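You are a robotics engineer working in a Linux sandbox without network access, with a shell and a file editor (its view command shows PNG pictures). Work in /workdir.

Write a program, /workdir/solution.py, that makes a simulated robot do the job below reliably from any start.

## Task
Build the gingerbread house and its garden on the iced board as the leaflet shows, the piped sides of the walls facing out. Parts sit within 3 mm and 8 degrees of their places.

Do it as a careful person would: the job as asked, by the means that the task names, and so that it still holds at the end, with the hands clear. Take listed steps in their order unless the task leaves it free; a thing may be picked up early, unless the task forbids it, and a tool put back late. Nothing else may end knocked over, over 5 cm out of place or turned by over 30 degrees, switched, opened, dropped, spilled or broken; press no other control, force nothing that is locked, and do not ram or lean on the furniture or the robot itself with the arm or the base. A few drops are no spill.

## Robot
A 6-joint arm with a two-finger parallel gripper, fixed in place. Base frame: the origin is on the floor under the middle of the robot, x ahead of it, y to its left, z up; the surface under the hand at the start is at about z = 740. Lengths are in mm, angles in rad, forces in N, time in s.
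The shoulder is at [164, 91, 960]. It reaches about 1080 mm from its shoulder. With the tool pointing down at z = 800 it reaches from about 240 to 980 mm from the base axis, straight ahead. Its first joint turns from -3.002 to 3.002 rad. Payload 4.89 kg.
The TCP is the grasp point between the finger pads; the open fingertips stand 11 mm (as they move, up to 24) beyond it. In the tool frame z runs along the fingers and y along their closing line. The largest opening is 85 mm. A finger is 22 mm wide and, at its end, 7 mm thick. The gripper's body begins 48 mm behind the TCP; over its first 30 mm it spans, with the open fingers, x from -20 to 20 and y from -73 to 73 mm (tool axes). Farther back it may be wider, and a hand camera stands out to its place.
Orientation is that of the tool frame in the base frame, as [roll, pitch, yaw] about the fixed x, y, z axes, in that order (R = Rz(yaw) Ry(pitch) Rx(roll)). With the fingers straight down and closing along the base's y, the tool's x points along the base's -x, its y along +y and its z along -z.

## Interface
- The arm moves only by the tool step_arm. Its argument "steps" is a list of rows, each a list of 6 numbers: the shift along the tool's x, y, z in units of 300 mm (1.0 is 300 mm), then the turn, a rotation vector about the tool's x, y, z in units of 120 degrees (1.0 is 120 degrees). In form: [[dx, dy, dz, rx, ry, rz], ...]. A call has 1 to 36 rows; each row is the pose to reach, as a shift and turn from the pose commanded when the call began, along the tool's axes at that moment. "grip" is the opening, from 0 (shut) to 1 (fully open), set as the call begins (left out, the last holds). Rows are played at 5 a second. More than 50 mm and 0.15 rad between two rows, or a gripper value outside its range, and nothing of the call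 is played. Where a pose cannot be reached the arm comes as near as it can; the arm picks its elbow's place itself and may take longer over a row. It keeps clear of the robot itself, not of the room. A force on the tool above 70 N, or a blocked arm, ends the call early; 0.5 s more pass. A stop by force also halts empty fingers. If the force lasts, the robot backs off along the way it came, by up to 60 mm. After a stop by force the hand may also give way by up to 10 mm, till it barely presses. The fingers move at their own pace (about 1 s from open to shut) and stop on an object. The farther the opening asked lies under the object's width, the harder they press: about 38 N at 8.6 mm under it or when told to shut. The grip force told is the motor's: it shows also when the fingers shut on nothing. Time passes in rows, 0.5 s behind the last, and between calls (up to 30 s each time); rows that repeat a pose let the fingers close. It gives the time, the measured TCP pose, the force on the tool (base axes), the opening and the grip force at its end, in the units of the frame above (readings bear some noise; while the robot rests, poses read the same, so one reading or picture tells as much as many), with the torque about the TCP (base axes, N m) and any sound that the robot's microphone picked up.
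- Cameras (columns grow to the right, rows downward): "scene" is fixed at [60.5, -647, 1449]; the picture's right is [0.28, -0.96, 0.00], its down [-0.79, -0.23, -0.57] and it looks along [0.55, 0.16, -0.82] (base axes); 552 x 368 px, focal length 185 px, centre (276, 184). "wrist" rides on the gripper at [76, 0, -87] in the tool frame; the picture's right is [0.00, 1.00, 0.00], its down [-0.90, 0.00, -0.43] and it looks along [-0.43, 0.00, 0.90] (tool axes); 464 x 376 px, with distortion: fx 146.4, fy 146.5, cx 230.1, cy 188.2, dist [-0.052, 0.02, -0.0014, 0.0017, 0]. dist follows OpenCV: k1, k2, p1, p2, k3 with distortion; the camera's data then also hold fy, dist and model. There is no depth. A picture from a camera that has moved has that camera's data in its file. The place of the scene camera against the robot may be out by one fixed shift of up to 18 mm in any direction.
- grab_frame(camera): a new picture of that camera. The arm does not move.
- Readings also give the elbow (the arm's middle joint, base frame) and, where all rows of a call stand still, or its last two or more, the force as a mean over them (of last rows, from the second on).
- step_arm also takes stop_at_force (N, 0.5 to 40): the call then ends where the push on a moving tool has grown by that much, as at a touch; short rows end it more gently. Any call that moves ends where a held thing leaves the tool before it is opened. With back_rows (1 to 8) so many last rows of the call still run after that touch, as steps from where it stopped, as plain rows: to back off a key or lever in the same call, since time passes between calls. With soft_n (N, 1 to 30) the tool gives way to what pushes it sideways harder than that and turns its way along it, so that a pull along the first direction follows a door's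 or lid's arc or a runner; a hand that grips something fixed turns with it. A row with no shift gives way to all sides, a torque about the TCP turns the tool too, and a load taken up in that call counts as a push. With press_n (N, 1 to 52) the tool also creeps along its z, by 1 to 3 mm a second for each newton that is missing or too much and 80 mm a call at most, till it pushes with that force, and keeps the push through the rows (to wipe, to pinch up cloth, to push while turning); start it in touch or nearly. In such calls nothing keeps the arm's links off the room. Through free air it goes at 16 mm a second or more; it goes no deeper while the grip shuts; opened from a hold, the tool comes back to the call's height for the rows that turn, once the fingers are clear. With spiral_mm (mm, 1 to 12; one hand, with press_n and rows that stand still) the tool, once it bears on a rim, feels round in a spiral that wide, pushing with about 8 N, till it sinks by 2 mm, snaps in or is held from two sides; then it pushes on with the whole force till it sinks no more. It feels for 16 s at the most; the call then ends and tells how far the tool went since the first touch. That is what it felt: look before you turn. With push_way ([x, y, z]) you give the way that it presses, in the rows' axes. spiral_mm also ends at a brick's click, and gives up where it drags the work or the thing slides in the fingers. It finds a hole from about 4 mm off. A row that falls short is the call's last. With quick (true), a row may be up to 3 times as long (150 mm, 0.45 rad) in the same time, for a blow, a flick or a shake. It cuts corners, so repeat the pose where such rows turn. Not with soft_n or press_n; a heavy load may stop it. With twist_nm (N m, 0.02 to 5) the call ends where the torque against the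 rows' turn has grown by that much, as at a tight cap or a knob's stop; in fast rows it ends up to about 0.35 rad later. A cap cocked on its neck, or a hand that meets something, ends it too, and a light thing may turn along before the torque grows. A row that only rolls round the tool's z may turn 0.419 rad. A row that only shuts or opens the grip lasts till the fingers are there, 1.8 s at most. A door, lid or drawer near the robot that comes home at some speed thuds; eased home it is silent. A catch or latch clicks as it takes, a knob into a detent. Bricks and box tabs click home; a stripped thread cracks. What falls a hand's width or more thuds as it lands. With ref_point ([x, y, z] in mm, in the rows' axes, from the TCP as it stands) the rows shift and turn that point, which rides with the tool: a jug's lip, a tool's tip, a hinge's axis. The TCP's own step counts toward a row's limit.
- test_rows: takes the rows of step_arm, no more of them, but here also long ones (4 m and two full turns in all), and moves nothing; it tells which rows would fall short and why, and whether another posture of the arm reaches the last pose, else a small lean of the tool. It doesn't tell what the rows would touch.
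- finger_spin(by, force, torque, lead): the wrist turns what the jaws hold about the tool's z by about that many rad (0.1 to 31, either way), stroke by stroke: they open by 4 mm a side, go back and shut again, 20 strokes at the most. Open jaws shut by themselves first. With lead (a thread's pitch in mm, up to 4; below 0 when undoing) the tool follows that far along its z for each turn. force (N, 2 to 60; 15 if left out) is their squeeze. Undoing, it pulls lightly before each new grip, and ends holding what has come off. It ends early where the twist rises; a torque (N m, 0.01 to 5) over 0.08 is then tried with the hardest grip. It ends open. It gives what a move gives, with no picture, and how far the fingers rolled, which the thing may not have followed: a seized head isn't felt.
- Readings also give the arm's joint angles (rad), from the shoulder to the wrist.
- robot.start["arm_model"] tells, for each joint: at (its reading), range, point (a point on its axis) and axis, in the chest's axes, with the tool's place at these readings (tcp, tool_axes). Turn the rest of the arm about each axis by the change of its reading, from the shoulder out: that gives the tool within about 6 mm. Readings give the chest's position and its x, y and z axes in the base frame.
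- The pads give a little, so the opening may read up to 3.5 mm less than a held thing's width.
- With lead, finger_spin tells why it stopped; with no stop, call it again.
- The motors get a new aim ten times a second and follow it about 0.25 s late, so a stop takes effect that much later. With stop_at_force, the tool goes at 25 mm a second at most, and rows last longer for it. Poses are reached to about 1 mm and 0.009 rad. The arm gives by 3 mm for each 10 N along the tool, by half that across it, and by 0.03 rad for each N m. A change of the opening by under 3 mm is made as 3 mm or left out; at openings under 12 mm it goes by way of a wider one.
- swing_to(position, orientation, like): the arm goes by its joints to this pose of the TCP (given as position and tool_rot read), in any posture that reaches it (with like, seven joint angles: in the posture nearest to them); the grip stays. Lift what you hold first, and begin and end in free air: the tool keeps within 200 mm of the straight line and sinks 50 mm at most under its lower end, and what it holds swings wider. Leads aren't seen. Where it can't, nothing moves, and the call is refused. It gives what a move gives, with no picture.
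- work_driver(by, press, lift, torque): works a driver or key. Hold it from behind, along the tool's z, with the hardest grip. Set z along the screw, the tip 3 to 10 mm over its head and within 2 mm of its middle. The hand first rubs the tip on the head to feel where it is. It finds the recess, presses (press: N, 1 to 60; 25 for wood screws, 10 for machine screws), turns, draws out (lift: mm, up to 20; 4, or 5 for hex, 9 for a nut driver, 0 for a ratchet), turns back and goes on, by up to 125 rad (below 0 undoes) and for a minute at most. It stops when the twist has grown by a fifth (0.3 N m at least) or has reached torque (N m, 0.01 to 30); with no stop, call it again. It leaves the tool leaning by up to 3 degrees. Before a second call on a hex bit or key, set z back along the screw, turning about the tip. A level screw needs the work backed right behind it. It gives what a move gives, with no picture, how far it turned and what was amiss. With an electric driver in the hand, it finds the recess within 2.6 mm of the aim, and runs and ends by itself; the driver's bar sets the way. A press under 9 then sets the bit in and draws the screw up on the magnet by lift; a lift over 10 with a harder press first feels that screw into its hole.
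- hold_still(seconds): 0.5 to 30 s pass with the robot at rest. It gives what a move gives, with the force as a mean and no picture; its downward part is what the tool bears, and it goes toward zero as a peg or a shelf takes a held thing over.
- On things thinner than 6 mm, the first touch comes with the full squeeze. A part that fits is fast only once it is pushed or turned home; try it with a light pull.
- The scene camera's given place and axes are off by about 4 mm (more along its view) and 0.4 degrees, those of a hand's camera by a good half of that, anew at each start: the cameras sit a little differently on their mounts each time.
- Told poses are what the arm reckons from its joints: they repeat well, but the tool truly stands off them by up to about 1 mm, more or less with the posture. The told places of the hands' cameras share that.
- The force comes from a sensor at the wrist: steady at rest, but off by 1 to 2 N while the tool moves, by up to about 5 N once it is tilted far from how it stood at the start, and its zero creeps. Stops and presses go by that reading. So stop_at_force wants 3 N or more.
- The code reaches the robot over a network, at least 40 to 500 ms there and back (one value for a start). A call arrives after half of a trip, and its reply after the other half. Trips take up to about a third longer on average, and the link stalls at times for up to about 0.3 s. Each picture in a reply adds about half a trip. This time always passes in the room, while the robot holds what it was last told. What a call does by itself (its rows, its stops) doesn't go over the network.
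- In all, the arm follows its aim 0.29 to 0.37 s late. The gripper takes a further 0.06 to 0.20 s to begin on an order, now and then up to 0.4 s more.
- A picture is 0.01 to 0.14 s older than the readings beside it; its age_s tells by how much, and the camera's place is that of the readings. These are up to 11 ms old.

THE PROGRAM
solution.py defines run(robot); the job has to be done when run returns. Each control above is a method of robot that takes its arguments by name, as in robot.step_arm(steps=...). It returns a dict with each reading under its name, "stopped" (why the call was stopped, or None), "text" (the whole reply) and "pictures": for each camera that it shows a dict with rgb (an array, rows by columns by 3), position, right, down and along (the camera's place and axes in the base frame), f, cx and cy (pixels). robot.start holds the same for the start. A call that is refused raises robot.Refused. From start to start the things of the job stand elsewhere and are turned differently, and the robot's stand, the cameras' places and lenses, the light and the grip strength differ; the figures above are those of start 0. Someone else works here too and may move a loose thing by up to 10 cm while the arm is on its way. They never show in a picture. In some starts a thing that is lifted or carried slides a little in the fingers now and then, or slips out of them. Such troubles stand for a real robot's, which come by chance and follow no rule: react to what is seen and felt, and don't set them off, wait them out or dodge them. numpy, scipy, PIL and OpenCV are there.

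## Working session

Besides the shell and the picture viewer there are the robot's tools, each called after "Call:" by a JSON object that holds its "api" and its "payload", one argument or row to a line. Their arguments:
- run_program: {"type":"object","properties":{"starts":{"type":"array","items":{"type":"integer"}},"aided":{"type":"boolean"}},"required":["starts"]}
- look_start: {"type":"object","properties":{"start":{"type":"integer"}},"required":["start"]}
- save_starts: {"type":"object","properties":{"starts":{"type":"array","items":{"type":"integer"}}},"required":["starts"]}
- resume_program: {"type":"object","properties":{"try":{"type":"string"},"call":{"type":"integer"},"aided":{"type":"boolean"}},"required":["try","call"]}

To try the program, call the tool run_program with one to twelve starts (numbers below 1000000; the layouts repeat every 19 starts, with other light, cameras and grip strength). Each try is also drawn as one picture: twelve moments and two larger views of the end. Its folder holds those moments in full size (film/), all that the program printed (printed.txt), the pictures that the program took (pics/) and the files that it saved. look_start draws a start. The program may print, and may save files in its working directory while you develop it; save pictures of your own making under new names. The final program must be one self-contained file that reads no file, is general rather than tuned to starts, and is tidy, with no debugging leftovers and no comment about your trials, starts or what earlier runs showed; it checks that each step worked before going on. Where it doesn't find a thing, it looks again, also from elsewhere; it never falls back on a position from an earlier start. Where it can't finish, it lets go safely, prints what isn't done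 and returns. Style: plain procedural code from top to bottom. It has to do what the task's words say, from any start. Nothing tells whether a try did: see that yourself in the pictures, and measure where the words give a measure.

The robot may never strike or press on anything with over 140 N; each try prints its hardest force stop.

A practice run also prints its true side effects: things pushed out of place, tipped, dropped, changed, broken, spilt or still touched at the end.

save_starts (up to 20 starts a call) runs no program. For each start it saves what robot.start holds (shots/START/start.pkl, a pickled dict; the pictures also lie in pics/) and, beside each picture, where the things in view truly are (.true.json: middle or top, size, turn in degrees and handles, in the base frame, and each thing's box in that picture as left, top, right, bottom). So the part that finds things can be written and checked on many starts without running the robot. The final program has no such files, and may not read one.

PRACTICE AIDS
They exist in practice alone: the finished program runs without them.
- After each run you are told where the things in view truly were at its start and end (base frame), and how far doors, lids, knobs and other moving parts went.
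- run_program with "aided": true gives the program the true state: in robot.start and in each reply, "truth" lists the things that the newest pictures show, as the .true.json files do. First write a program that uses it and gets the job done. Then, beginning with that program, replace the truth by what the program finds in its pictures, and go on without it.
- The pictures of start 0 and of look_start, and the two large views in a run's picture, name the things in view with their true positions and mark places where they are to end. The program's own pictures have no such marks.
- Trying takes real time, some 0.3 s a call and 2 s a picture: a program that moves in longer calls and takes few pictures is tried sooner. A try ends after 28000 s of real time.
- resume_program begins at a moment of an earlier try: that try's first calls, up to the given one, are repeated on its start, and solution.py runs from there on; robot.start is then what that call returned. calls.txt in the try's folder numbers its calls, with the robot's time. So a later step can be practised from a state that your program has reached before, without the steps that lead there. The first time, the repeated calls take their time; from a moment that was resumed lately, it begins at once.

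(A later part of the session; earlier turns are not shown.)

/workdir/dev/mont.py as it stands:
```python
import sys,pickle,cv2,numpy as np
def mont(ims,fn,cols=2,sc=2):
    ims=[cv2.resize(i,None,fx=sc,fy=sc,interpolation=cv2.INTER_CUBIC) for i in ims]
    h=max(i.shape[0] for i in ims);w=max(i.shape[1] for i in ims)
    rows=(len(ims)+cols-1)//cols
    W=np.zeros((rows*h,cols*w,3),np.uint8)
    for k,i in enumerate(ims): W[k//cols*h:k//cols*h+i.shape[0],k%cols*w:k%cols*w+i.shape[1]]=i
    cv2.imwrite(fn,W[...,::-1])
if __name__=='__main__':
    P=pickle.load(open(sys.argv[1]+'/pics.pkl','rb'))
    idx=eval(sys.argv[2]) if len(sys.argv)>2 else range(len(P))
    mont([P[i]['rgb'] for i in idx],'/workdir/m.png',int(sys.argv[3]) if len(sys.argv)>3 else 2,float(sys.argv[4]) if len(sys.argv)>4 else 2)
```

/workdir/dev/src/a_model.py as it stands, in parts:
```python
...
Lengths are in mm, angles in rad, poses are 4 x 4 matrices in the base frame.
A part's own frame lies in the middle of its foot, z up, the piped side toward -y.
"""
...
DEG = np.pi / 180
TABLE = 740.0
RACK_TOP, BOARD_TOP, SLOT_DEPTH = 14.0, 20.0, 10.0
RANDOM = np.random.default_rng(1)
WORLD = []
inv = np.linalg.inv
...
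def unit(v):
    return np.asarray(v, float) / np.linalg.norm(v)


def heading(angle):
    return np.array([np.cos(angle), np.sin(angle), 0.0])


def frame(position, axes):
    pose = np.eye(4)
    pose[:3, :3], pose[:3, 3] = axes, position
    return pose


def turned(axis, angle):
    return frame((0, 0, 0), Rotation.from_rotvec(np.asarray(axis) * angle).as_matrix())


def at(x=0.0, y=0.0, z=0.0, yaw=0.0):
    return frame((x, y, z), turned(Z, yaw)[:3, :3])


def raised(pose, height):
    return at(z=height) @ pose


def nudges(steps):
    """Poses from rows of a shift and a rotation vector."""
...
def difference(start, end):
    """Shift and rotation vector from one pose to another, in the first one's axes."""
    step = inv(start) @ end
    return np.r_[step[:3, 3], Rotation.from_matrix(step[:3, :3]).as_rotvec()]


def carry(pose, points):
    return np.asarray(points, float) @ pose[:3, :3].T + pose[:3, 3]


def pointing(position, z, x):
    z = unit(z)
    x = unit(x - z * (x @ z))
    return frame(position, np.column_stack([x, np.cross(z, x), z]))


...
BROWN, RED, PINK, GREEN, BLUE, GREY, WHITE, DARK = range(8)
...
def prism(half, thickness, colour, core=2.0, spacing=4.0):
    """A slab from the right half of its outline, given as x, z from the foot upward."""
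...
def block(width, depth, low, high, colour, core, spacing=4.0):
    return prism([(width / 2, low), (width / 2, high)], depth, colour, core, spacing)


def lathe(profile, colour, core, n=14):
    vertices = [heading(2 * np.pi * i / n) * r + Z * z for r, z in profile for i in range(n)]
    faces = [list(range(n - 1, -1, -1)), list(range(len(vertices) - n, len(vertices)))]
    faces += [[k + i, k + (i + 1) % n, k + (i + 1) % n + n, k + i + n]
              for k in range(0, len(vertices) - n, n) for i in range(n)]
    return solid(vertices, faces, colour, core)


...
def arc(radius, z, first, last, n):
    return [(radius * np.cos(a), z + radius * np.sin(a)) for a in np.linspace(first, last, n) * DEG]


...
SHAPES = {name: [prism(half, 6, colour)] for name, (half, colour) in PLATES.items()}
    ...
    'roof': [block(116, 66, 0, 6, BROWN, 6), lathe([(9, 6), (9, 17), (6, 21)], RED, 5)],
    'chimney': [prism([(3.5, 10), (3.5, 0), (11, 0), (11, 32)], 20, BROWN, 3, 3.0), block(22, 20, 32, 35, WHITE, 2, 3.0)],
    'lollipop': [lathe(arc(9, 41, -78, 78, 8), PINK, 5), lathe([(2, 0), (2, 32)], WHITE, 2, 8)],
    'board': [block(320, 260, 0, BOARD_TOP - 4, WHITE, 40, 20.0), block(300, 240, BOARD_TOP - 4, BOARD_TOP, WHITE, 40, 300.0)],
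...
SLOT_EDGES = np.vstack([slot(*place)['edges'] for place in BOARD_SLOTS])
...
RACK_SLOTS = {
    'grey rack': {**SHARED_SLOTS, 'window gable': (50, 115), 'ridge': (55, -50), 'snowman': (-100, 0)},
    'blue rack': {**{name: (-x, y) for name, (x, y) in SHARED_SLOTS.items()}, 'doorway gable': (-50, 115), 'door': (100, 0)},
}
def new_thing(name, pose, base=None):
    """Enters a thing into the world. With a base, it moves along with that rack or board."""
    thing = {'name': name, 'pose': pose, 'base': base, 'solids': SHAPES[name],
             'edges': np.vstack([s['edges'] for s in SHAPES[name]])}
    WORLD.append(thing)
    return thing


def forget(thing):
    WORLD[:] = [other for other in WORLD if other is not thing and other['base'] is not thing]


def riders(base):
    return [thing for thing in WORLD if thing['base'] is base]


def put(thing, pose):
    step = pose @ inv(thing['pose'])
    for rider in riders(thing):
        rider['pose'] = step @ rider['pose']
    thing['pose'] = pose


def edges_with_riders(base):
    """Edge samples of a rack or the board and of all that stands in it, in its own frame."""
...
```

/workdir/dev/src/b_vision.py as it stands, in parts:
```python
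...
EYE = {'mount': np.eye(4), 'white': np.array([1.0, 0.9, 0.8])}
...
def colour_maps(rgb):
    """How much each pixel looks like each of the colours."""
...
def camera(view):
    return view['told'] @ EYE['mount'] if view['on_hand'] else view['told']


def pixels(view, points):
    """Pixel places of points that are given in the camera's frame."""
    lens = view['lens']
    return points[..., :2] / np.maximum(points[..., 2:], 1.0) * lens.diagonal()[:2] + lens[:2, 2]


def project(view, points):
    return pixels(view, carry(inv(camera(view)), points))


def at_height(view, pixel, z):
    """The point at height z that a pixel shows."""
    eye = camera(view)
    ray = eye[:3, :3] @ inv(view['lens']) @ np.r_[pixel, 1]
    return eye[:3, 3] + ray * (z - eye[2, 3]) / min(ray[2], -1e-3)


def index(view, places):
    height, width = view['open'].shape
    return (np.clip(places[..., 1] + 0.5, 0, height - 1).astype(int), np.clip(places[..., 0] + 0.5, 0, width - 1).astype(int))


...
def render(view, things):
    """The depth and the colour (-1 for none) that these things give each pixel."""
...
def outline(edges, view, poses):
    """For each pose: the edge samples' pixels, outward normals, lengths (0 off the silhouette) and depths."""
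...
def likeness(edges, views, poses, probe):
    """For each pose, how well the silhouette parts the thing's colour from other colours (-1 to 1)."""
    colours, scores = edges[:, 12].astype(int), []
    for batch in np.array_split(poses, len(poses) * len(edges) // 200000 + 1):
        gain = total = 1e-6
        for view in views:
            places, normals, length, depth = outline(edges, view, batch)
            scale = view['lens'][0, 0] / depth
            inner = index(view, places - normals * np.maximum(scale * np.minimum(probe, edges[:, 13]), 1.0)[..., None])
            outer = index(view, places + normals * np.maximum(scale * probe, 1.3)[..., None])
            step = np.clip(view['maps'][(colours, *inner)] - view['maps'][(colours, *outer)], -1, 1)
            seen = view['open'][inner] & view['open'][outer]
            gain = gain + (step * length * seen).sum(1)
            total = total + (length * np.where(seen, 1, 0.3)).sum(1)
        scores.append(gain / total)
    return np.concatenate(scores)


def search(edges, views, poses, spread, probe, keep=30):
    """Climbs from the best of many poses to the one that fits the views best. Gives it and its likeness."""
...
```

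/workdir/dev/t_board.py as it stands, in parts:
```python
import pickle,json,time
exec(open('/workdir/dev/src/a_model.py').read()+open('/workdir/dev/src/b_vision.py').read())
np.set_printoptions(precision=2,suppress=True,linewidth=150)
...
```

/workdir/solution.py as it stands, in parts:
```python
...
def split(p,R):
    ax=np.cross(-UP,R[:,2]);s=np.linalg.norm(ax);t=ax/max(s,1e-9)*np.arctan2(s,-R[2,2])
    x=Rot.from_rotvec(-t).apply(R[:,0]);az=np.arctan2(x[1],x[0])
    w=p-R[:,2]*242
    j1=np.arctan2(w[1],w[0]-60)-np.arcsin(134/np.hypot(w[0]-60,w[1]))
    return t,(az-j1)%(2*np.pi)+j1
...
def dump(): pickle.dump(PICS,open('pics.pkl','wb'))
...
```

```bash
cd /workdir/dev/src; python - <<'E'
s=open('a_model.py').read()
s=s.replace("""    'chimney': [prism([(3.5, 10), (3.5, 0), (11, 0), (11, 32)], 20, BROWN, 3, 3.0), block(22, 20, 32, 35, WHITE, 2, 3.0)],
    'lollipop': [lathe(arc(9, 41, -78, 78, 8), PINK, 5), lathe([(2, 0), (2, 32)], WHITE, 2, 8)],""",
"""    'chimney': [prism([(3.5, -7.5), (3.5, -17.5), (11, -17.5), (11, 14.5)], 20, BROWN, 3, 3.0),
                block(22, 20, 14.5, 17.5, WHITE, 2, 3.0)],
    'lollipop': [lathe(arc(9, 0, -78, 78, 8), PINK, 5), lathe([(2, -41), (2, -9)], WHITE, 2, 8)],""")
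s=s.replace("A part's own frame lies in the middle of its foot, z up, the piped side toward -y.","A plate's own frame lies in the middle of its foot, z up, the piped side toward -y.\nThat of the chimney lies in its middle, that of a lollipop in its ball.")
open('a_model.py','w').write(s)
s=open('b_vision.py').read()
s=s.replace("gain = total = 1e-6","gain, total = 0.0, 15.0")
open('b_vision.py','w').write(s)
E
cat > c_arm.py <<'E'
# ---------------------------------------------------------------- the arm

SHOULDER = np.array([60.0, 0.0, 960.0])
CAMERA_ON_HAND = np.array([76.0, 0.0, -87.0])
TIP = 24.0
ARM = {}


class Failed(Exception):
    """A step could not be done."""


def wrist(position, z):
    """The tool's x at which the last joint ends, how far the arm is stretched, and the wrist's radius."""
    centre = position - 242 * z - SHOULDER
    radius = np.hypot(centre[0], centre[1])
    side = heading(np.arctan2(centre[1], centre[0]) - np.arcsin(134 / max(radius, 135)) + np.pi / 2)
    out = unit(np.cross(z, side))
    return out, np.linalg.norm(centre - 134 * side - 100 * out), radius


def roll_of(pose):
    out = wrist(pose[:3, 3], pose[:3, 2])[0]
    return np.arctan2(np.cross(out, pose[:3, 2]) @ pose[:3, 0], out @ pose[:3, 0]) % (2 * np.pi)


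def reachable(pose):
    _, stretch, radius = wrist(pose[:3, 3], pose[:3, 2])
    return stretch < 805 and radius > 260 and abs(roll_of(pose) - np.pi) < 166 * DEG and pose[2, 2] < -0.4


def between(start, end, step):
    """Rows from one pose to another: the TCP goes straight, and the last joint stays within its range."""
    rolls = roll_of(start), roll_of(end)

    def part_way(share):
        position = start[:3, 3] + (end[:3, 3] - start[:3, 3]) * share
        z = unit(start[:3, 2] + (end[:3, 2] - start[:3, 2]) * share)
        out, roll = wrist(position, z)[0], rolls[0] + (rolls[1] - rolls[0]) * share
        return pointing(position, z, np.cos(roll) * out + np.sin(roll) * np.cross(out, z))

    marks = [part_way(share) for share in np.linspace(0, 1, 9)]
    turn = 8 * max(np.linalg.norm(difference(a, b)[3:]) for a, b in zip(marks, marks[1:]))
    count = max(1, int(np.ceil(max(np.linalg.norm(end[:3, 3] - start[:3, 3]) / step, turn / 0.135))))
    return [part_way((k + 1) / count) for k in range(count)]


def take_reading(reply, anew=False):
    """Notes the readings. With anew, the commanded pose is known to be the measured one."""
    ARM['pose'] = frame(reply['position'], Rotation.from_euler('xyz', reply['tool_rot']).as_matrix())
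    ARM['force'], ARM['opening'] = np.array(reply['force'], float), reply['opening']
    if anew:
        ARM['aim'], ARM['doubt'] = ARM['pose'], np.diag([0.3, 0.3, 0.3, 0.002, 0.002, 0.002]) ** 2


def track_aim(aim, free):
    """Keeps the estimate of the commanded pose, from which all rows count, true to the readings in free air."""
    step = inv(ARM['aim']) @ aim
    back = step[:3, :3].T
    lever = np.block([[back, -back @ np.cross(np.eye(3), step[:3, 3])], [np.zeros((3, 3)), back]])
    doubt = lever @ ARM['doubt'] @ lever.T + np.diag([0.04, 0.04, 0.04, 1e-4, 1e-4, 1e-4]) ** 2
    if free:
        gain = doubt @ inv(doubt + np.diag([0.5, 0.5, 0.5, 0.004, 0.004, 0.004]) ** 2)
        aim, doubt = aim @ nudges(gain @ difference(aim, ARM['pose']))[0], doubt - gain @ doubt
    ARM['aim'], ARM['doubt'] = aim, doubt


def play(robot, poses, free=False, **options):
    """Plays poses as rows. Tells whether all were played."""
    for first in range(0, len(poses), 36):
        batch = poses[first:first + 36]
        rows = [(difference(ARM['aim'], pose) / ([300] * 3 + [120 * DEG] * 3)).tolist() for pose in batch]
        reply = robot.step_arm(steps=rows, **options)
        take_reading(reply)
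        miss = difference(batch[-1], ARM['pose'])
        if reply['stopped'] or np.linalg.norm(miss[:3]) > (4 if free else 12) or np.linalg.norm(miss[3:]) > 0.08:
            take_reading(reply, anew=True)
            return False
        track_aim(batch[-1], free and first + 36 >= len(poses))
    return True


def move(robot, *targets, step=45.0, rest=1, free=True, **options):
    poses = []
    for target in targets:
        poses += between(poses[-1] if poses else ARM['aim'], target, step)
    return play(robot, poses + poses[-1:] * rest, free, **options)


def set_fingers(robot, opening):
    play(robot, [ARM['aim']] * 3, grip=opening / 85)


def hand_points(opening):
    """Points on the skin of the fingers, the gripper, its camera and the wrist, in the tool's frame."""
    half = opening / 2
    tip = TIP - 57.15 * (1 - np.sqrt(1 - (half / 57.15 - 0.087) ** 2))
    sections = [(z, 11, half, half + 7 + (tip - z) * 0.12) for z in tip - np.array([0, 3, 7, 12, 18, 26, 36])]
    sections += [(z, 20, 0, min(73, half + y)) for z, y in ((-22, 26), (-34, 36), (-48, 48), (-62, 62), (-78, 66))]
    points = [(x, side * y, z) for z, width, near, far in sections for side in (-1, 1)
              for x in np.linspace(-width, width, 5) for y in np.linspace(near, far, 3 + int(far - near) // 12)]
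    points += [heading(a) * r + Z * z for z, r in ((-80, 40), (-100, 42), (-125, 42), (-150, 45), (-190, 50), (-242, 65))
               for a in np.arange(12) * 30 * DEG]
    points += [CAMERA_ON_HAND + (x, y, z) for x in (-30, -5, 18) for y in (-22, 0, 22) for z in (-30, 8)]
    return np.array(points)


def corners_of(thing):
    return np.vstack([body['vertices'] for body in thing['solids']])


def clearance(points, ignore=()):
    """The least distance of these points from the table and from the boxes around all things."""
    least = points[:, 2].min() - TABLE
    for thing in WORLD:
        if not any(thing is other for other in ignore):
            local = carry(inv(thing['pose']), points)
            for body in thing['solids']:
                beyond = np.maximum(body['vertices'].min(0) - local, local - body['vertices'].max(0))
                least = min(least, (np.linalg.norm(np.maximum(beyond, 0), axis=1) + np.minimum(beyond.max(1), 0)).min())
    return least


def travel_height(start, end, held, grip):
    """The TCP height at which the hand and what it holds pass over everything on the way."""
    points = hand_points(ARM['opening'])
    if held:
        points = np.vstack([points, carry(grip, corners_of(held))])
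    hang = -min((points @ pose[2, :3]).min() for pose in (start, (start + end) / 2, end))
    way = np.linspace(start[:2, 3], end[:2, 3], 30)
    top = TABLE + BOARD_TOP
    for thing in WORLD:
        corners = carry(thing['pose'], corners_of(thing))
        if thing is not held and np.linalg.norm(corners[:, None, :2] - way, axis=2).min() < 125:
            top = max(top, corners[:, 2].max())
    return top + hang + 15


def overhead(pose, height):
    """The pose lifted to that height, drawn in toward the robot where the arm is too short for it."""
    pose = raised(pose, max(0, height - pose[2, 3]))
    while wrist(pose[:3, 3], pose[:3, 2])[1] > 808:
        pose = at(*unit((SHOULDER - pose[:3, 3]) * (1, 1, 0)) * 4) @ pose
    return pose


def travel(robot, target, held=None, grip=None, rest=1, **options):
    """Goes up, across and down to a pose in free air."""
    height = travel_height(ARM['aim'], target, held, grip)
    stops = [overhead(ARM['aim'], height), overhead(target, height), target]
    stops = [stop for k, stop in enumerate(stops)
             if k == 2 or np.linalg.norm(stop[:3, 3] - (target if k else ARM['aim'])[:3, 3]) > 1]
    return move(robot, *stops, rest=rest, **options)


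def snap(robot):
    return make_view(robot.grab_frame(camera='wrist')['pictures']['wrist'])


def viewpoint(eye, azimuth):
    """A pose that has the camera at eye, looking down, on that side of the tool or as near to it as can be reached."""
    outward = unit((eye - SHOULDER) * (1, 1, 0))
    for pull in range(0, 500, 30):
        for lean in (0, 0.2):
            for change in (0, 180, 25, -25, 155, -155, 55, -55, 90, -90):
                pose = pointing((0, 0, 0), outward * lean - Z, heading(azimuth + change * DEG))
                pose[:3, 3] = eye - outward * pull * np.sign((eye - SHOULDER) @ outward - 550) - pose[:3, :3] @ CAMERA_ON_HAND
                if reachable(pose):
                    return pose
    raise Failed('a place to look from is out of reach')


def look(robot, eye, azimuth, **options):
    target = viewpoint(eye, azimuth)
    if not travel(robot, target, rest=2, **options) and not travel(robot, target, rest=2, **options):
        raise Failed('the arm is blocked')
    return snap(robot)


def yaw_of(pose):
    return np.arctan2(pose[1, 0], pose[0, 0])


def bearing(point):
    return np.arctan2(point[1] - SHOULDER[1], point[0] - SHOULDER[0])


E
cat > d_find.py <<'E'
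# ---------------------------------------------------------------- finding things

FLAT = np.array([1, 1, 1e-4, 1e-4, 1e-4, 0.01])
FREE = np.array([1, 1, 1, 0.05, 0.05, 0.05])
LYING = [turned(axis, 90 * DEG) for axis in (X, -X, Y)]

# For each loose part: the colour that shows it, that patch's area, and the ways it can lie.
LOOSE = {
    'roof': (RED, (120, 700), [at(z=-14) @ turned(axis, 15 * DEG) for axis in (0 * X, X, -X, Y, -Y)]),
    'chimney': (BROWN, (100, 1600), [np.eye(4), turned(X, np.pi), LYING[0], LYING[2]]),
    'lollipop': (PINK, (100, 700), [turned(X, angle * DEG) for angle in (0, 80, 100, 120, 150)]),
}


def flat_poses(centre, radius, step, yaws):
    span = np.arange(-radius, radius + 1, step)
    x, y, yaw = (a.ravel() for a in np.meshgrid(span, span, yaws))
    return nudges(np.c_[centre[0] + x, centre[1] + y, TABLE + 0 * x, 0 * x, 0 * x, yaw][np.hypot(x, y) <= radius])


def bases():
    return [thing for thing in WORLD if thing['name'] == 'board' or thing['name'] in RACK_SLOTS]


def base_edges(base):
    edges = edges_with_riders(base)
    return np.vstack([edges, SLOT_EDGES]) if base['name'] == 'board' else edges


def fitting_edges(base):
    return SLOT_EDGES if base['name'] == 'board' else edges_with_riders(base)


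def search_base(base, views, centre, radius):
    """Looks for the board or a rack around a point. Tells whether it is there."""
    poses = flat_poses(centre, radius, 14, np.arange(45) * 8 * DEG)
    for other in bases():
        if other is not base:
            poses = poses[np.linalg.norm(poses[:, :2, 3] - other['pose'][:2, 3], axis=1) > 230]
    edges = base_edges(base)
    pose = search(edges, views, poses, FLAT * 7, 14)[0]
    turns = np.array([pose @ at(yaw=k * np.pi / 2) for k in range(4)])
    pose, score = max((search(edges, views, turn @ nudges(RANDOM.normal(size=(300, 6)) * FLAT * 4), FLAT * 3, 4, 8)
                       for turn in turns), key=lambda result: result[1])
    put(base, pose)
    return score > 0.2 and refine(base, views, FLAT * 5, fitting_edges(base)) > 0.25


def find_board(robot):
    """Finds the board, and learns from it the camera's true mount and the colour of white."""
    board = new_thing('board', at())
    scene = make_view(robot.start['pictures']['scene'])
    guess = search(board['solids'][0]['edges'], [scene], flat_poses(SHOULDER, 900, 30, np.arange(12) * 15 * DEG),
                   FLAT * 14, 25, 60)[0]
    ahead = bearing(ARM['pose'][:3, 3])
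    for spot in [guess[:3, 3]] + [SHOULDER + 520 * heading(ahead + turn * DEG) for turn in (0, -35, 35, -70, 70)]:
        overview = look(robot, np.r_[spot[:2], TABLE + 350], bearing(spot) + np.pi, grip=1)
        if search_base(board, [overview], spot, 260):
            break
    else:
        raise Failed('the board was not found')
    icing = project(overview, carry(board['pose'], RANDOM.uniform((-130, -100, BOARD_TOP), (130, 100, BOARD_TOP), (500, 3))))
    white = np.median(overview['rgb'][index(overview, icing)], 0)
    EYE['white'] = white / white[0]
    overview['maps'] = colour_maps(overview['rgb'])
    centre, views = board['pose'][:3, 3], []
    for turn, height in ((150, 190), (90, 260), (30, 190), (300, 190), (240, 260), (195, 190)):
        azimuth = bearing(centre) + (turn - 10) * DEG
        views.append(look(robot, centre + Z * height + 20 * heading(azimuth), azimuth))
    if refine(board, views, FLAT * 10, SLOT_EDGES, (5, 4, 3, 2, 1.5, 1.5), calibrate=True) < 0.4:
        raise Failed('the slots of the board cannot be made out')
    return board, [overview] + views


def rack_views(robot, rack):
    return [look(robot, carry(rack['pose'], (x, -20, 270)), yaw_of(rack['pose'])) for x in (70, -70)]


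def find_rack(robot, name, board, views):
    rack = new_thing(name, at(z=TABLE))
    for part, (x, y) in RACK_SLOTS[name].items():
        new_thing(part, at(x, y, TABLE + RACK_TOP - SLOT_DEPTH), rack)
    centre = board['pose'][:3, 3]
    wide = views[:1]
    for turn in (None, -30, 30, 0):
        if turn is not None:
            spot = SHOULDER + 560 * heading(bearing(centre) + turn * DEG)
            wide = [look(robot, np.r_[spot[:2], TABLE + 380], bearing(spot) + np.pi)]
        if search_base(rack, wide, centre, 520):
            near = rack_views(robot, rack)
            if refine(rack, near, FLAT * 5, fitting_edges(rack)) > 0.3:
                views += near
                return rack
    forget(rack)
    raise Failed(f'the {name} was not found')


def patches(view, colour, areas):
    """Middles of the patches of a colour that no known thing accounts for."""
    painted = render(view, WORLD)[1]
    known = cv2.dilate((painted == colour).astype(np.uint8), np.ones((5, 5), np.uint8)) > 0
    mask = ((view['maps'][colour] > 0.5) & view['open'] & ~known).astype(np.uint8)
    _, _, stats, middles = cv2.connectedComponentsWithStats(cv2.morphologyEx(mask, cv2.MORPH_CLOSE, np.ones((3, 3), np.uint8)))
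    found = []
    for stat, middle in zip(stats[1:], middles[1:]):
        point = at_height(view, middle, TABLE + 18)
        area = stat[4] * (carry(inv(camera(view)), point)[2] / view['lens'][0, 0]) ** 2
        if areas[0] < area < areas[1] and min(np.linalg.norm(point - base['pose'][:3, 3]) for base in bases()) < 400:
            found.append((middle, point))
    return found


def best_views(views, point, count):
    """The nearest views in which a point is not hidden."""
    usable = []
    for view in views:
        seen = carry(inv(camera(view)), point)
        place = index(view, pixels(view, seen))
        if 'depth' not in view:
            view['depth'] = render(view, [thing for thing in WORLD if thing['base']])[0]
        if seen[2] > 30 and view['open'][place] and view['depth'][place] > seen[2] - 25:
            usable.append((np.linalg.norm(seen), view))
    return [view for _, view in sorted(usable, key=lambda pair: pair[0])[:count]]


def sightings(name, views):
    """Poses at which a loose part seems to lie, with their likeness, the best first."""
    colour, areas, attitudes = LOOSE[name]
    edges = np.vstack([body['edges'] for body in SHAPES[name]])
    seeds = sorted(((np.linalg.norm(point - camera(view)[:3, 3]), middle, point, view)
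                    for view in views for middle, point in patches(view, colour, areas)), key=lambda seed: seed[0])
    tried, found = [], []
    for _, middle, point, view in seeds:
        if any(np.linalg.norm(point - other) < 22 for other in tried):
            continue
        tried.append(point)
        poses = np.array([at(*at_height(view, middle, TABLE + height), yaw) @ attitude for height in range(8, 50, 6)
                          for yaw in np.arange(24) * 15 * DEG for attitude in attitudes])
        witnesses = best_views(views, point, 4)
        if len(witnesses) >= min(2, len(views)):
            found.append(search(edges, witnesses, poses, FREE * (3, 3, 3, 2, 2, 2), 4, 16))
    found.sort(key=lambda result: -result[1])
    return [(pose, score) for k, (pose, score) in enumerate(found)
            if all(np.linalg.norm(pose[:3, 3] - other[:3, 3]) > 22 for other, _ in found[:k])]


E
cat > ../dbg.py <<'E'


# ======== development wrapper
import pickle as _pk, time as _tm, traceback as _tb
_LOG={'calls':[],'fits':[],'notes':[]}
np.set_printoptions(precision=2,suppress=True,linewidth=170)
def _p(T):
    z=T[:3,2];return '(%.1f,%.1f,%.1f yaw %.1f tilt %.1f)'%(*T[:3,3],np.degrees(yaw_of(T)),np.degrees(np.arccos(np.clip(z[2],-1,1))))
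class _Rec:
    def __init__(s,r): s.r=r;s.start=r.start;s.Refused=r.Refused;s.n=0
    def __getattr__(s,k):
        def f(**kw):
            r=getattr(s.r,k)(**kw);s.n+=1
            q={a:b for a,b in r.items() if a!='pictures'}
            if r.get('pictures'):
                q['pictures']={c:{**p,'rgb':cv2.imencode('.png',p['rgb'])[1]} for c,p in r['pictures'].items()}
                for p in r['pictures'].values(): p['n']=s.n
            _LOG['calls'].append((k,kw,q,ARM.get('aim')));_LOG['n']=s.n
            if r.get('stopped') or 'hear' in r['text'] or 'sound' in r['text'].lower() or 'thud' in r['text']: print('  !',s.n,r['stopped'],[l for l in r['text'].split('\n') if 'sound' in l.lower() or 'hear' in l or 'thud' in l])
            return r
        return f
_mv=make_view
def make_view(p):
    v=_mv(p);v['n']=p.get('n',0);return v
_rf=refine
def refine(thing,views,sigma,edges=None,*a,**k):
    p0=thing['pose'];r=_rf(thing,views,sigma,edges,*a,**k);d=difference(p0,thing['pose'])
    print('   fit',thing['name'],[v['n'] for v in views],'share %.2f'%r,'d',np.r_[d[:3],np.degrees(d[3:])].round(1),_p(thing['pose']))
    _LOG['fits'].append(dict(name=thing['name'],views=[v['n'] for v in views],before=p0,pose=thing['pose'],share=r,eye=dict(EYE),world=[(t['name'],t['pose']) for t in WORLD]))
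    return r
_run=run
def run(robot):
    t0=_tm.time();rec=_Rec(robot)
    _LOG['start']=robot.start
    try: _run(rec)
    except Exception: print(_tb.format_exc())
    _LOG['world']=[(t['name'],t['pose']) for t in WORLD];_LOG['eye']=EYE
    _pk.dump(_LOG,open('log.pkl','wb'))
    print('calls',rec.n,'real %.0f'%(_tm.time()-t0),'cpu %.0f'%_tm.process_time())
E
cat > ../x1.py <<'E'
def run(robot):
    take_reading(robot.start, anew=True)
    board, views = find_board(robot)
    print('mount', difference(np.eye(4), EYE['mount']) * (1, 1, 1, 100, 100, 100), EYE['white'])
    racks = [find_rack(robot, name, board, views) for name in RACK_SLOTS]
    for name in LOOSE:
        found = sightings(name, views)
        print(name, [(_p(p), round(float(s), 2)) for p, s in found[:4]], len(found))
        for p, s in found[:1 if name == 'chimney' else 2]:
            t = new_thing(name, p)
E
cd /workdir; cat > mk.sh <<'E'
#!/bin/bash
# usage: mk.sh [extra.py]  -> development build of solution.py
cd /workdir; cat dev/src/[a-z]_*.py $1 dev/dbg.py > solution.py; python -c "import ast;ast.parse(open('solution.py').read())"
E
chmod +x mk.sh; ./mk.sh dev/x1.py
```

```text
(no output)
```

Call:
{"api": "run_program", "payload": {
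  "starts": [1]
}}

```text
start 1: the program ran to its end; ended at 67 s after 25 calls; force stops 0; side effects: none; picture: runs/013_start1/film.png
truly, at the start (base frame, mm): iced board middle [469.0, -504.0, 750.0], turned -135.0 degrees; biscuit door middle [597.0, -323.0, 769.0], turned -139.0 degrees; ridge biscuit middle [117.0, -701.0, 762.0], turned -139.0 degrees; biscuit chimney middle [527.0, -285.0, 771.0], turned -87.0 degrees; iced snowman middle [266.0, -636.0, 775.0], turned -139.0 degrees; biscuit wall middle [750.0, -263.0, 777.0], turned -139.0 degrees; doorway gable middle [786.0, -311.0, 789.0], turned -139.0 degrees; roof biscuit middle [680.0, -130.0, 764.0], turned 160.0 degrees; forked tree half middle [684.0, -400.0, 779.0], turned -139.0 degrees; pointed tree half middle [645.0, -355.0, 784.0], turned -139.0 degrees; gingerbread man middle [646.0, -281.0, 778.0], turned -139.0 degrees; biscuit fence middle [721.0, -215.0, 763.0], turned -139.0 degrees; pink lollipop middle [471.0, -234.0, 746.0], turned 170.0 degrees; biscuit wall middle [186.0, -780.0, 777.0], turned -139.0 degrees; window gable middle [229.0, -822.0, 789.0], turned -139.0 degrees; roof biscuit middle [64.0, -650.0, 764.0], turned -161.0 degrees
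truly, at the end (base frame, mm): iced board middle [469.0, -504.0, 750.0], turned -135.0 degrees; biscuit door middle [597.0, -323.0, 769.0], turned -139.0 degrees; ridge biscuit middle [117.0, -701.0, 762.0], turned -139.0 degrees; biscuit chimney middle [527.0, -285.0, 771.0], turned -87.0 degrees; iced snowman middle [266.0, -636.0, 775.0], turned -139.0 degrees; biscuit wall middle [750.0, -263.0, 777.0], turned -139.0 degrees; doorway gable middle [786.0, -311.0, 789.0], turned -139.0 degrees; roof biscuit middle [680.0, -130.0, 764.0], turned 160.0 degrees; forked tree half middle [684.0, -400.0, 779.0], turned -139.0 degrees; pointed tree half middle [645.0, -355.0, 784.0], turned -139.0 degrees; gingerbread man middle [646.0, -281.0, 778.0], turned -139.0 degrees; biscuit fence middle [721.0, -215.0, 763.0], turned -139.0 degrees; pink lollipop middle [471.0, -234.0, 746.0], turned 170.0 degrees; biscuit wall middle [186.0, -780.0, 777.0], turned -139.0 degrees; window gable middle [229.0, -822.0, 789.0], turned -139.0 degrees; roof biscuit middle [64.0, -650.0, 764.0], turned -161.0 degrees
   fit board [2] share 0.97 d [-1.2 -1.3 -0.   0.   0.  -0. ] (464.1,-502.0,740.0 yaw -134.8 tilt 0.0)
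   fit board [4, 6, 8, 11, 13, 15] share 0.98 d [-2.5  4.6 -0.  -0.1 -0.   0. ] (469.2,-503.5,740.0 yaw -134.8 tilt 0.1)
mount [ 0.91  2.6   0.71 -0.55  0.42  0.18] [1.   0.89 0.78]
   fit grey rack [2] share 0.31 d [-2.2 -0.5 -0.  -0.  -0.  -0.1] (191.6,-703.4,740.0 yaw -138.4 tilt 0.1)
   fit grey rack [17, 19] share 0.41 d [-1.  -0.7 -0.  -0.   0.  -0.2] (191.9,-702.2,740.0 yaw -138.5 tilt 0.1)
Traceback (most recent call last):
  File "solution.py", line 802, in run
    try: _run(rec)
         ~~~~^^^^^
  File "solution.py", line 762, in run
    racks = [find_rack(robot, name, board, views) for name in RACK_SLOTS]
             ~~~~~~~~~^^^^^^^^^^^^^^^^^^^^^^^^^^^
  File "solution.py", line 706, in find_rack
    raise Failed(f'the {name} was not found')
<run_path>.Failed: the blue rack was not found

calls 25 real 82 cpu 24
```

```bash
cd /workdir; sed -i 's/FLAT = np.array(\[1, 1, 1e-4, 1e-4, 1e-4, 0.01\])/FLAT = np.array([1, 1, 1e-4, 1e-6, 1e-6, 0.01])/' dev/src/d_find.py; cat > dev/off.py <<'E'
import glob,pickle,sys,os,json,time
sys.path.insert(0,'/workdir/dev')
from mont import mont
exec(''.join(open(f).read() for f in sorted(glob.glob('/workdir/dev/src/[a-z]_*.py'))))
np.set_printoptions(precision=2,suppress=True,linewidth=170)
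def P(T):
    z=T[:3,2];return '(%.1f,%.1f,%.1f yaw %.1f tilt %.1f)'%(*T[:3,3],np.degrees(yaw_of(T)),np.degrees(np.arccos(np.clip(z[2],-1,1))))
def load(run):
    global L
    L=pickle.load(open(glob.glob(f'/workdir/runs/{run}*/log.pkl')[0],'rb'));EYE.update(L['eye']);setworld(L['world']);return L
def setworld(w):
    WORLD[:]=[]
    for n,p in w: new_thing(n,p)
    for t in WORLD:
        for b in bases():
            q=carry(inv(b['pose']),t['pose'][:3,3])
            if t['name'] in PLATES and abs(q[0])<150 and abs(q[1])<140 and q[2]<25: t['base']=b
def pics(): return [i+1 for i,c in enumerate(L['calls']) if c[2].get('pictures')]
def pic(n):
    p=dict(list(L['calls'][n-1][2]['pictures'].values())[0]);p['rgb']=cv2.imdecode(p['rgb'],1);return p
def V(n):
    v=make_view(pic(n));v['n']=n;return v
def named(n): return [t for t in WORLD if t['name']==n]
def draw(v,things=None,sc=2,around=None,size=120,gain=1.0):
    im=cv2.resize(np.clip(v['rgb']*gain,0,255).astype(np.uint8),None,fx=sc,fy=sc,interpolation=cv2.INTER_CUBIC)
    D=render(v,WORLD)[0]
    for t in (WORLD if things is None else things):
        e=np.vstack([t['edges'],SLOT_EDGES]) if t['name']=='board' else t['edges']
        u,n,l,d=(a[0] for a in outline(e,v,t['pose'][None]))
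        k=(l>0)&(D[index(v,u+2*n)]>d-6)
        for q in (u[k]+.5)*sc-.5:
            if abs(q).max()<1e4: cv2.circle(im,tuple(np.round(q*16).astype(int)),8 if sc<4 else 14,(0,255,255),-1,cv2.LINE_AA,4)
    if around is not None:
        c=(project(v,np.array(around,float))+.5)*sc;im=cv2.getRectSubPix(im,(int(size*sc),int(size*sc)),tuple(map(float,np.round(c)+.5)))
    cv2.putText(im,str(v.get('n','')),(3,14),0,.5,(255,255,0),1)
    return im
def show(ims,cols=2,fn='m.png'): mont(ims,'/workdir/'+fn,cols,1)
def classes(v):
    col=np.array([[140,70,20],[255,0,0],[255,100,200],[0,200,0],[0,100,255],[150,150,150]])
    return np.clip(np.einsum('khw,kc->hwc',v['maps'][:6],col),0,255).astype(np.uint8)
E
python - <<'E'
exec(open('dev/off.py').read())
load('013');print(pics())
show([draw(V(2)),cv2.resize(classes(V(2)),None,fx=2,fy=2),draw(V(17)),cv2.resize(classes(V(17)),None,fx=2,fy=2)])
E
```

```text
[2, 4, 6, 8, 11, 13, 15, 17, 19, 21, 23, 25]
```

View /workdir/m.png

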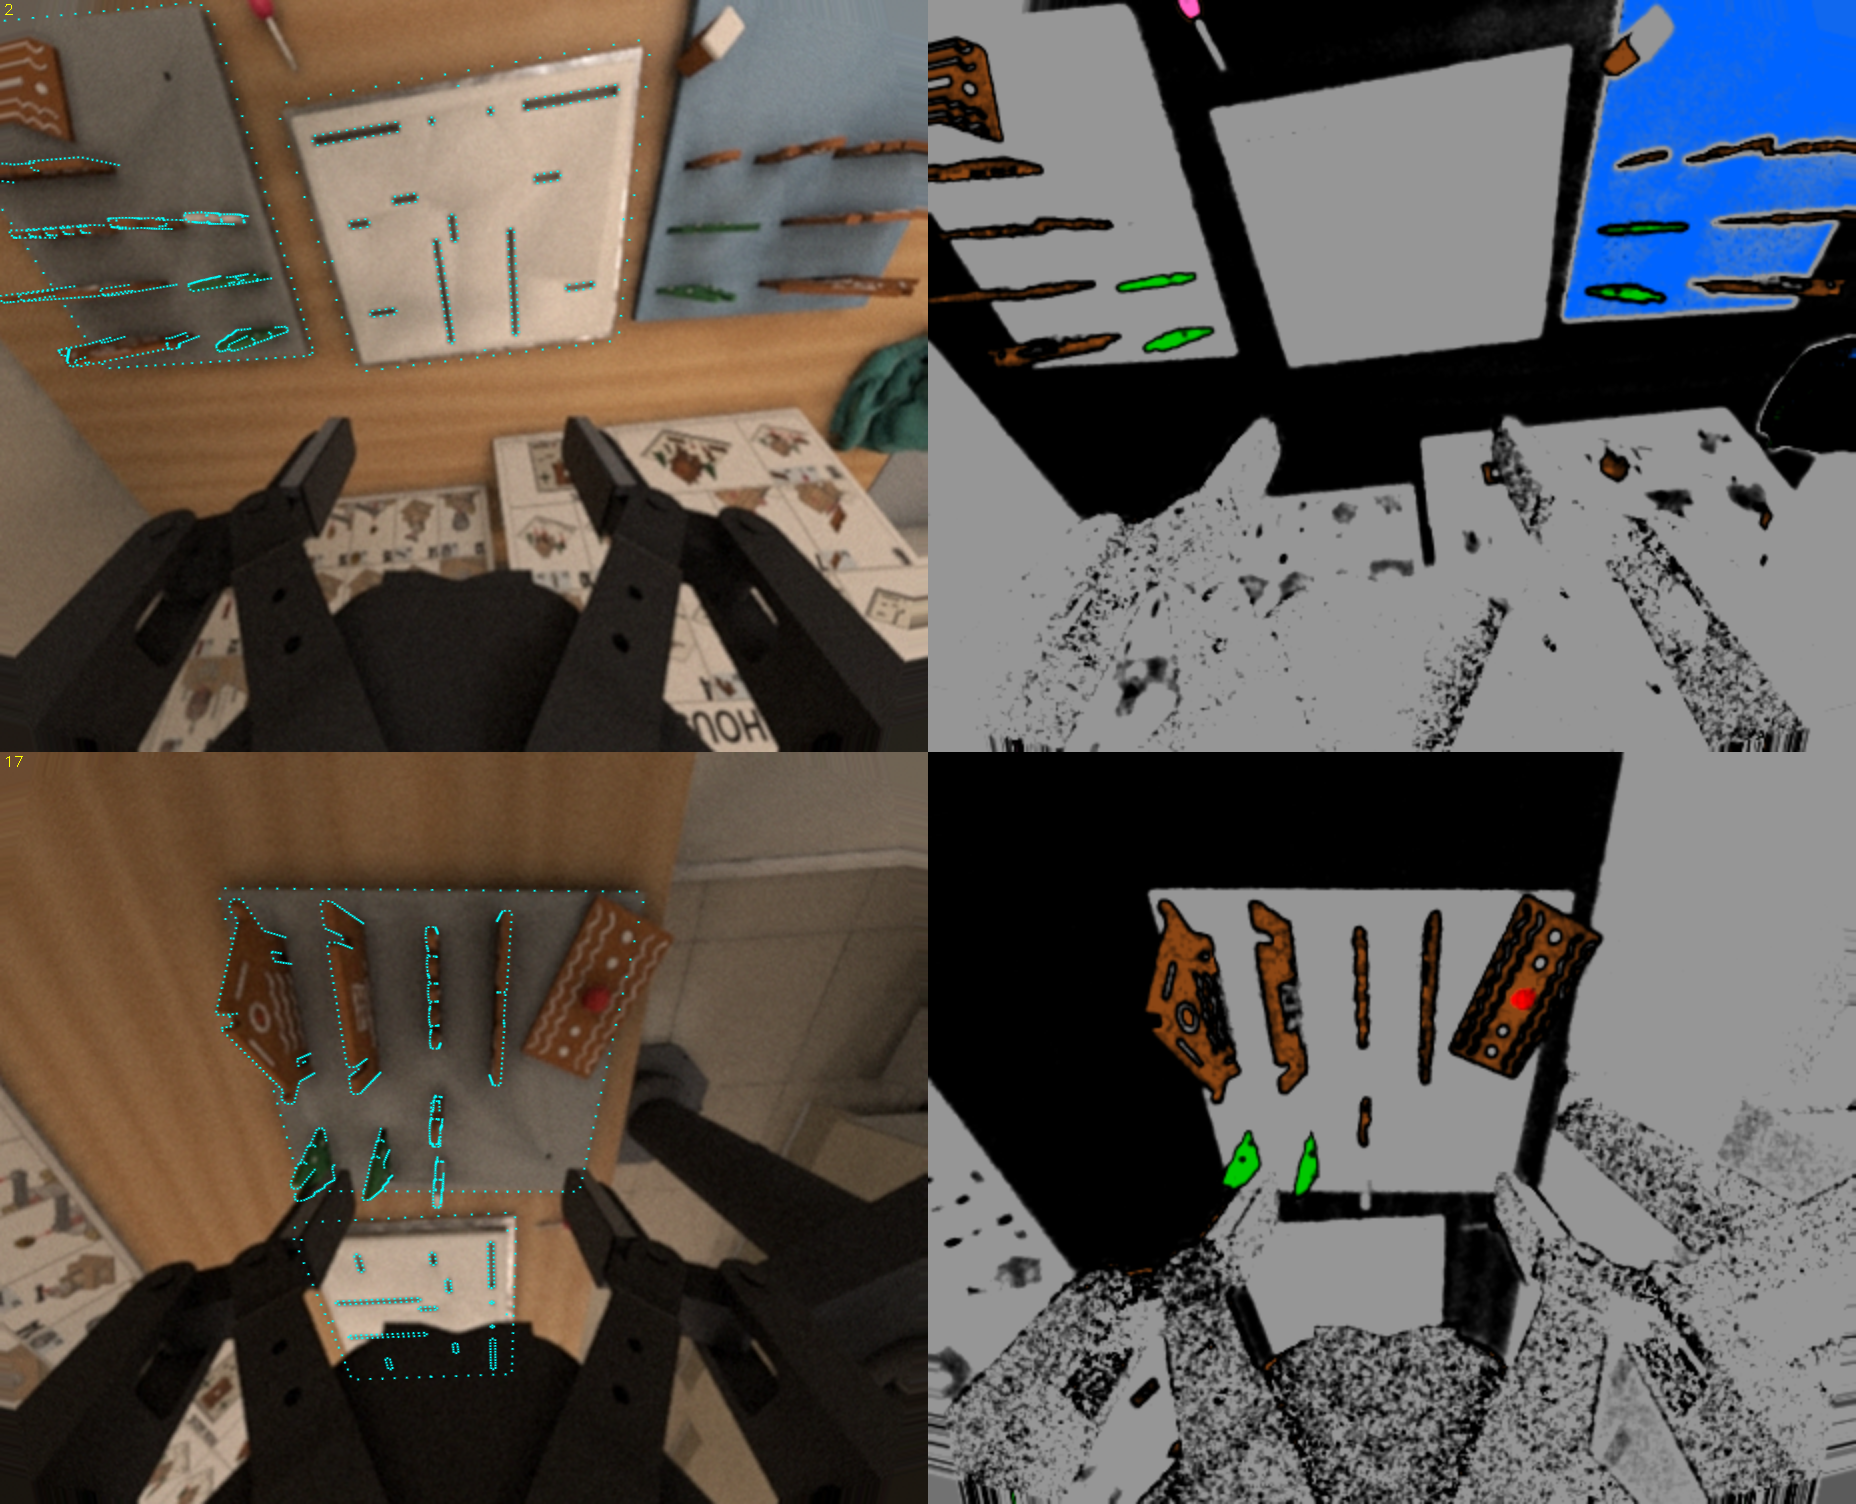

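```bash
cd /workdir; cat >> dev/off.py <<'E'
def orth(v,T,z,w,h,res=.5,grid=10):
    x,y=np.meshgrid(np.arange(-w/2,w/2,res)+res/2,np.arange(h/2,-h/2,-res)-res/2)
    m=project(v,carry(T,np.stack([x,y,x*0+z],-1))).astype(np.float32)
    im=np.clip(cv2.remap(v['rgb'],m,None,cv2.INTER_CUBIC),0,255).astype(np.uint8)
    if grid:
        for gx in np.arange(-w/2,w/2,grid):
            for gy in np.arange(-h/2,h/2,grid):
                i,j=int(round((h/2-gy)/res)),int(round((gx+w/2)/res));im[i-1:i+1,j-1:j+1]=(255,255,0) if gx%50==0 or gy%50==0 else (0,255,255)
    return im
E
python - <<'E'
exec(open('dev/off.py').read())
load('013')
b=named('board')[0];g=named('grey rack')[0]
show([orth(V(6),b['pose'],20,360,320),orth(V(13),b['pose'],20,360,320),orth(V(17),g['pose'],14,320,340),orth(V(19),g['pose'],14,320,340)])
for t in riders(g):
    p=t['pose'];s=refine(t,[V(17),V(19),V(2)],np.array([2,2,.1,.05,.001,.02]));d=difference(p,t['pose']);print(t['name'],round(s,2),d[:3],np.degrees(d[3:]))
E
```

```text
wall 0.23 [ 0.27 -0.42 -0.  ] [-0.21  0.   -0.09]
fence 0.15 [ 0.13 -0.2  -0.  ] [-0.1   0.   -0.02]
man 0.16 [ 0.01  0.52 -0.  ] [ 0.59 -0.   -0.08]
pointed tree 0.44 [ 0.19  0.27 -0.01] [ 0.17  0.   -0.49]
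forked tree 0.57 [ 0.24  0.18 -0.  ] [0.11 0.   0.11]
window gable 0.28 [ 0.01 -0.17 -0.01] [-0.31  0.   -0.17]
ridge 0.13 [-0.08 -0.1  -0.  ] [ 0.46 -0.   -0.38]
snowman 0.51 [0.05 0.46 0.  ] [ 0.25 -0.   -0.18]
```

View /workdir/m.png

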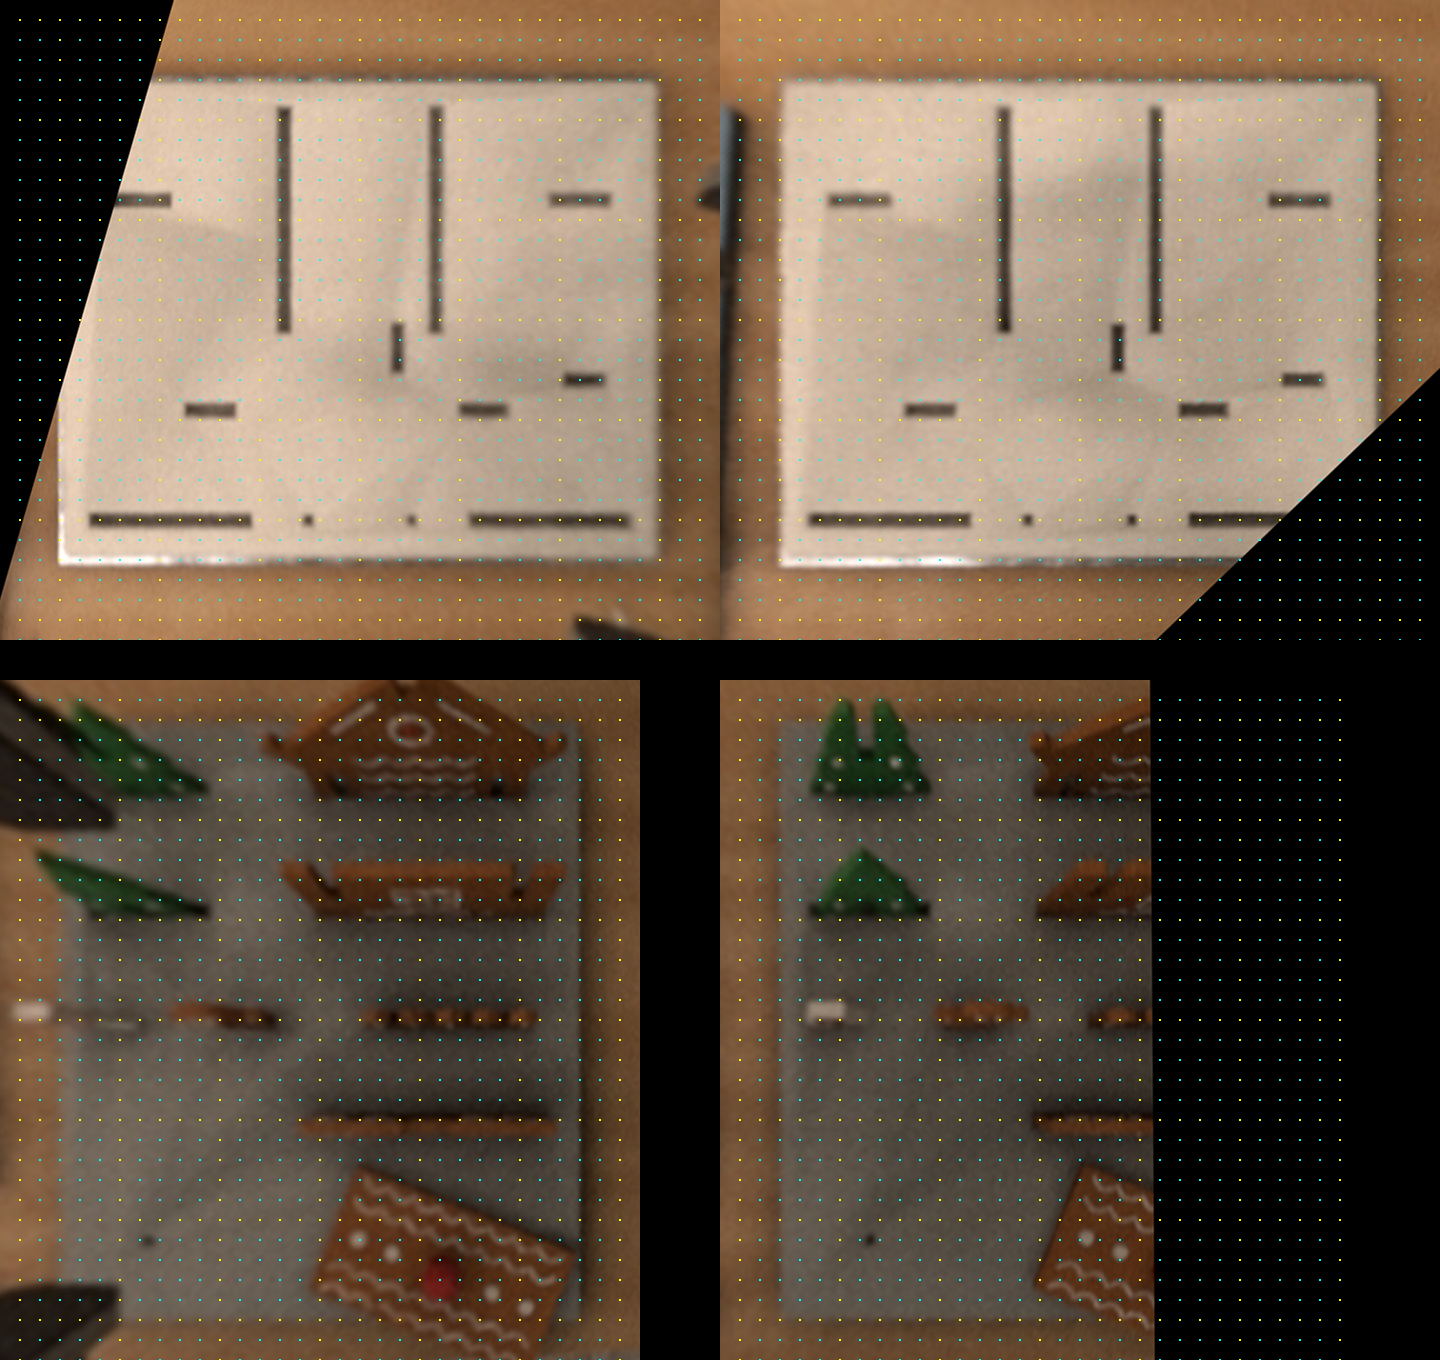

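```bash
cd /workdir; sed -i "s/'board': .*/'board': [block(300, 240, 0, BOARD_TOP, WHITE, 40, 20.0), block(320, 260, 0, 4, WHITE, 40, 400.0)],/" dev/src/a_model.py; python - <<'E'
exec(open('dev/off.py').read())
load('013')
b=named('board')[0]
for n in (2,17,19):
    v=V(n);c=render(v,WORLD)[1]
    r,g,bb=np.log(np.maximum(cv2.GaussianBlur(v['rgb'],(0,0),.6),0)/EYE['white']+4).transpose(2,0,1)
    for k in (BROWN,GREEN,GREY):
        m=(cv2.erode((c==k).astype(np.uint8),np.ones((3,3)))>0)&v['open']
        print(n,k,np.percentile((r-g)[m],[10,30,50,70,90]),np.percentile((g-bb)[m],[10,50,90]))
    m=(c==-1)&v['open']&(g-bb>.3);print(n,'table',np.percentile((r-g)[m],[10,30,50,70,90,95]),np.percentile((g-bb)[m],[10,50,90]))
rack = new_thing('blue rack', at(z=TABLE))
for part, (x, y) in RACK_SLOTS['blue rack'].items(): new_thing(part, at(x, y, TABLE + 4), rack)
for n in (2,21,23,25):
    v=V(n);t0=time.time();print(n,search_base(rack,[v],b['pose'][:3,3],520),P(rack['pose']),likeness(base_edges(rack),[v],rack['pose'][None],2),time.time()-t0)
    print('  true',likeness(base_edges(rack),[v],at(672.4,-258,740,-139*DEG)[None],2),likeness(base_edges(rack),[v],at(672.4,-258,740,-139*DEG)[None],14))
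E
```

```text
2 0 [0.24 0.31 0.36 0.39 0.43] [0.2  0.37 0.53]
2 3 [-0.56 -0.49 -0.45 -0.4  -0.3 ] [0.31 0.43 0.54]
2 5 [-0.03 -0.02 -0.01  0.01  0.06] [0.   0.02 0.08]
2 table [0.2  0.22 0.23 0.24 0.25 0.26] [0.3  0.32 0.36]
17 0 [0.21 0.35 0.42 0.45 0.49] [0.17 0.51 0.7 ]
17 3 [-0.45 -0.4  -0.28 -0.21 -0.1 ] [0.29 0.45 0.61]
17 5 [-0.02 -0.01  0.    0.02  0.29] [-0.    0.02  0.25]
17 table [0.2  0.22 0.23 0.24 0.25 0.26] [0.31 0.33 0.37]
19 0 [0.26 0.4  0.44 0.47 0.51] [0.23 0.56 0.76]
19 3 [-0.71 -0.64 -0.58 -0.48 -0.3 ] [0.34 0.56 0.66]
19 5 [-0.03 -0.01 -0.    0.01  0.18] [-0.    0.02  0.15]
19 table [0.21 0.22 0.23 0.24 0.26 0.26] [0.31 0.33 0.36]
2 False (676.9,-250.7,740.0 yaw -138.3 tilt 0.0) [0.17] 4.083643198013306
  true [0.06] [0.22]
21 False (386.2,-817.0,740.0 yaw 74.1 tilt 0.0) [0.04] 4.165701627731323
  true [0.] [0.]
23 False (677.6,-257.0,740.0 yaw -138.6 tilt 0.0) [0.2] 4.296367883682251
  true [0.09] [0.26]
25 False (678.5,-252.4,740.0 yaw -138.4 tilt 0.0) [0.18] 4.123411178588867
  true [0.09] [0.25]
```

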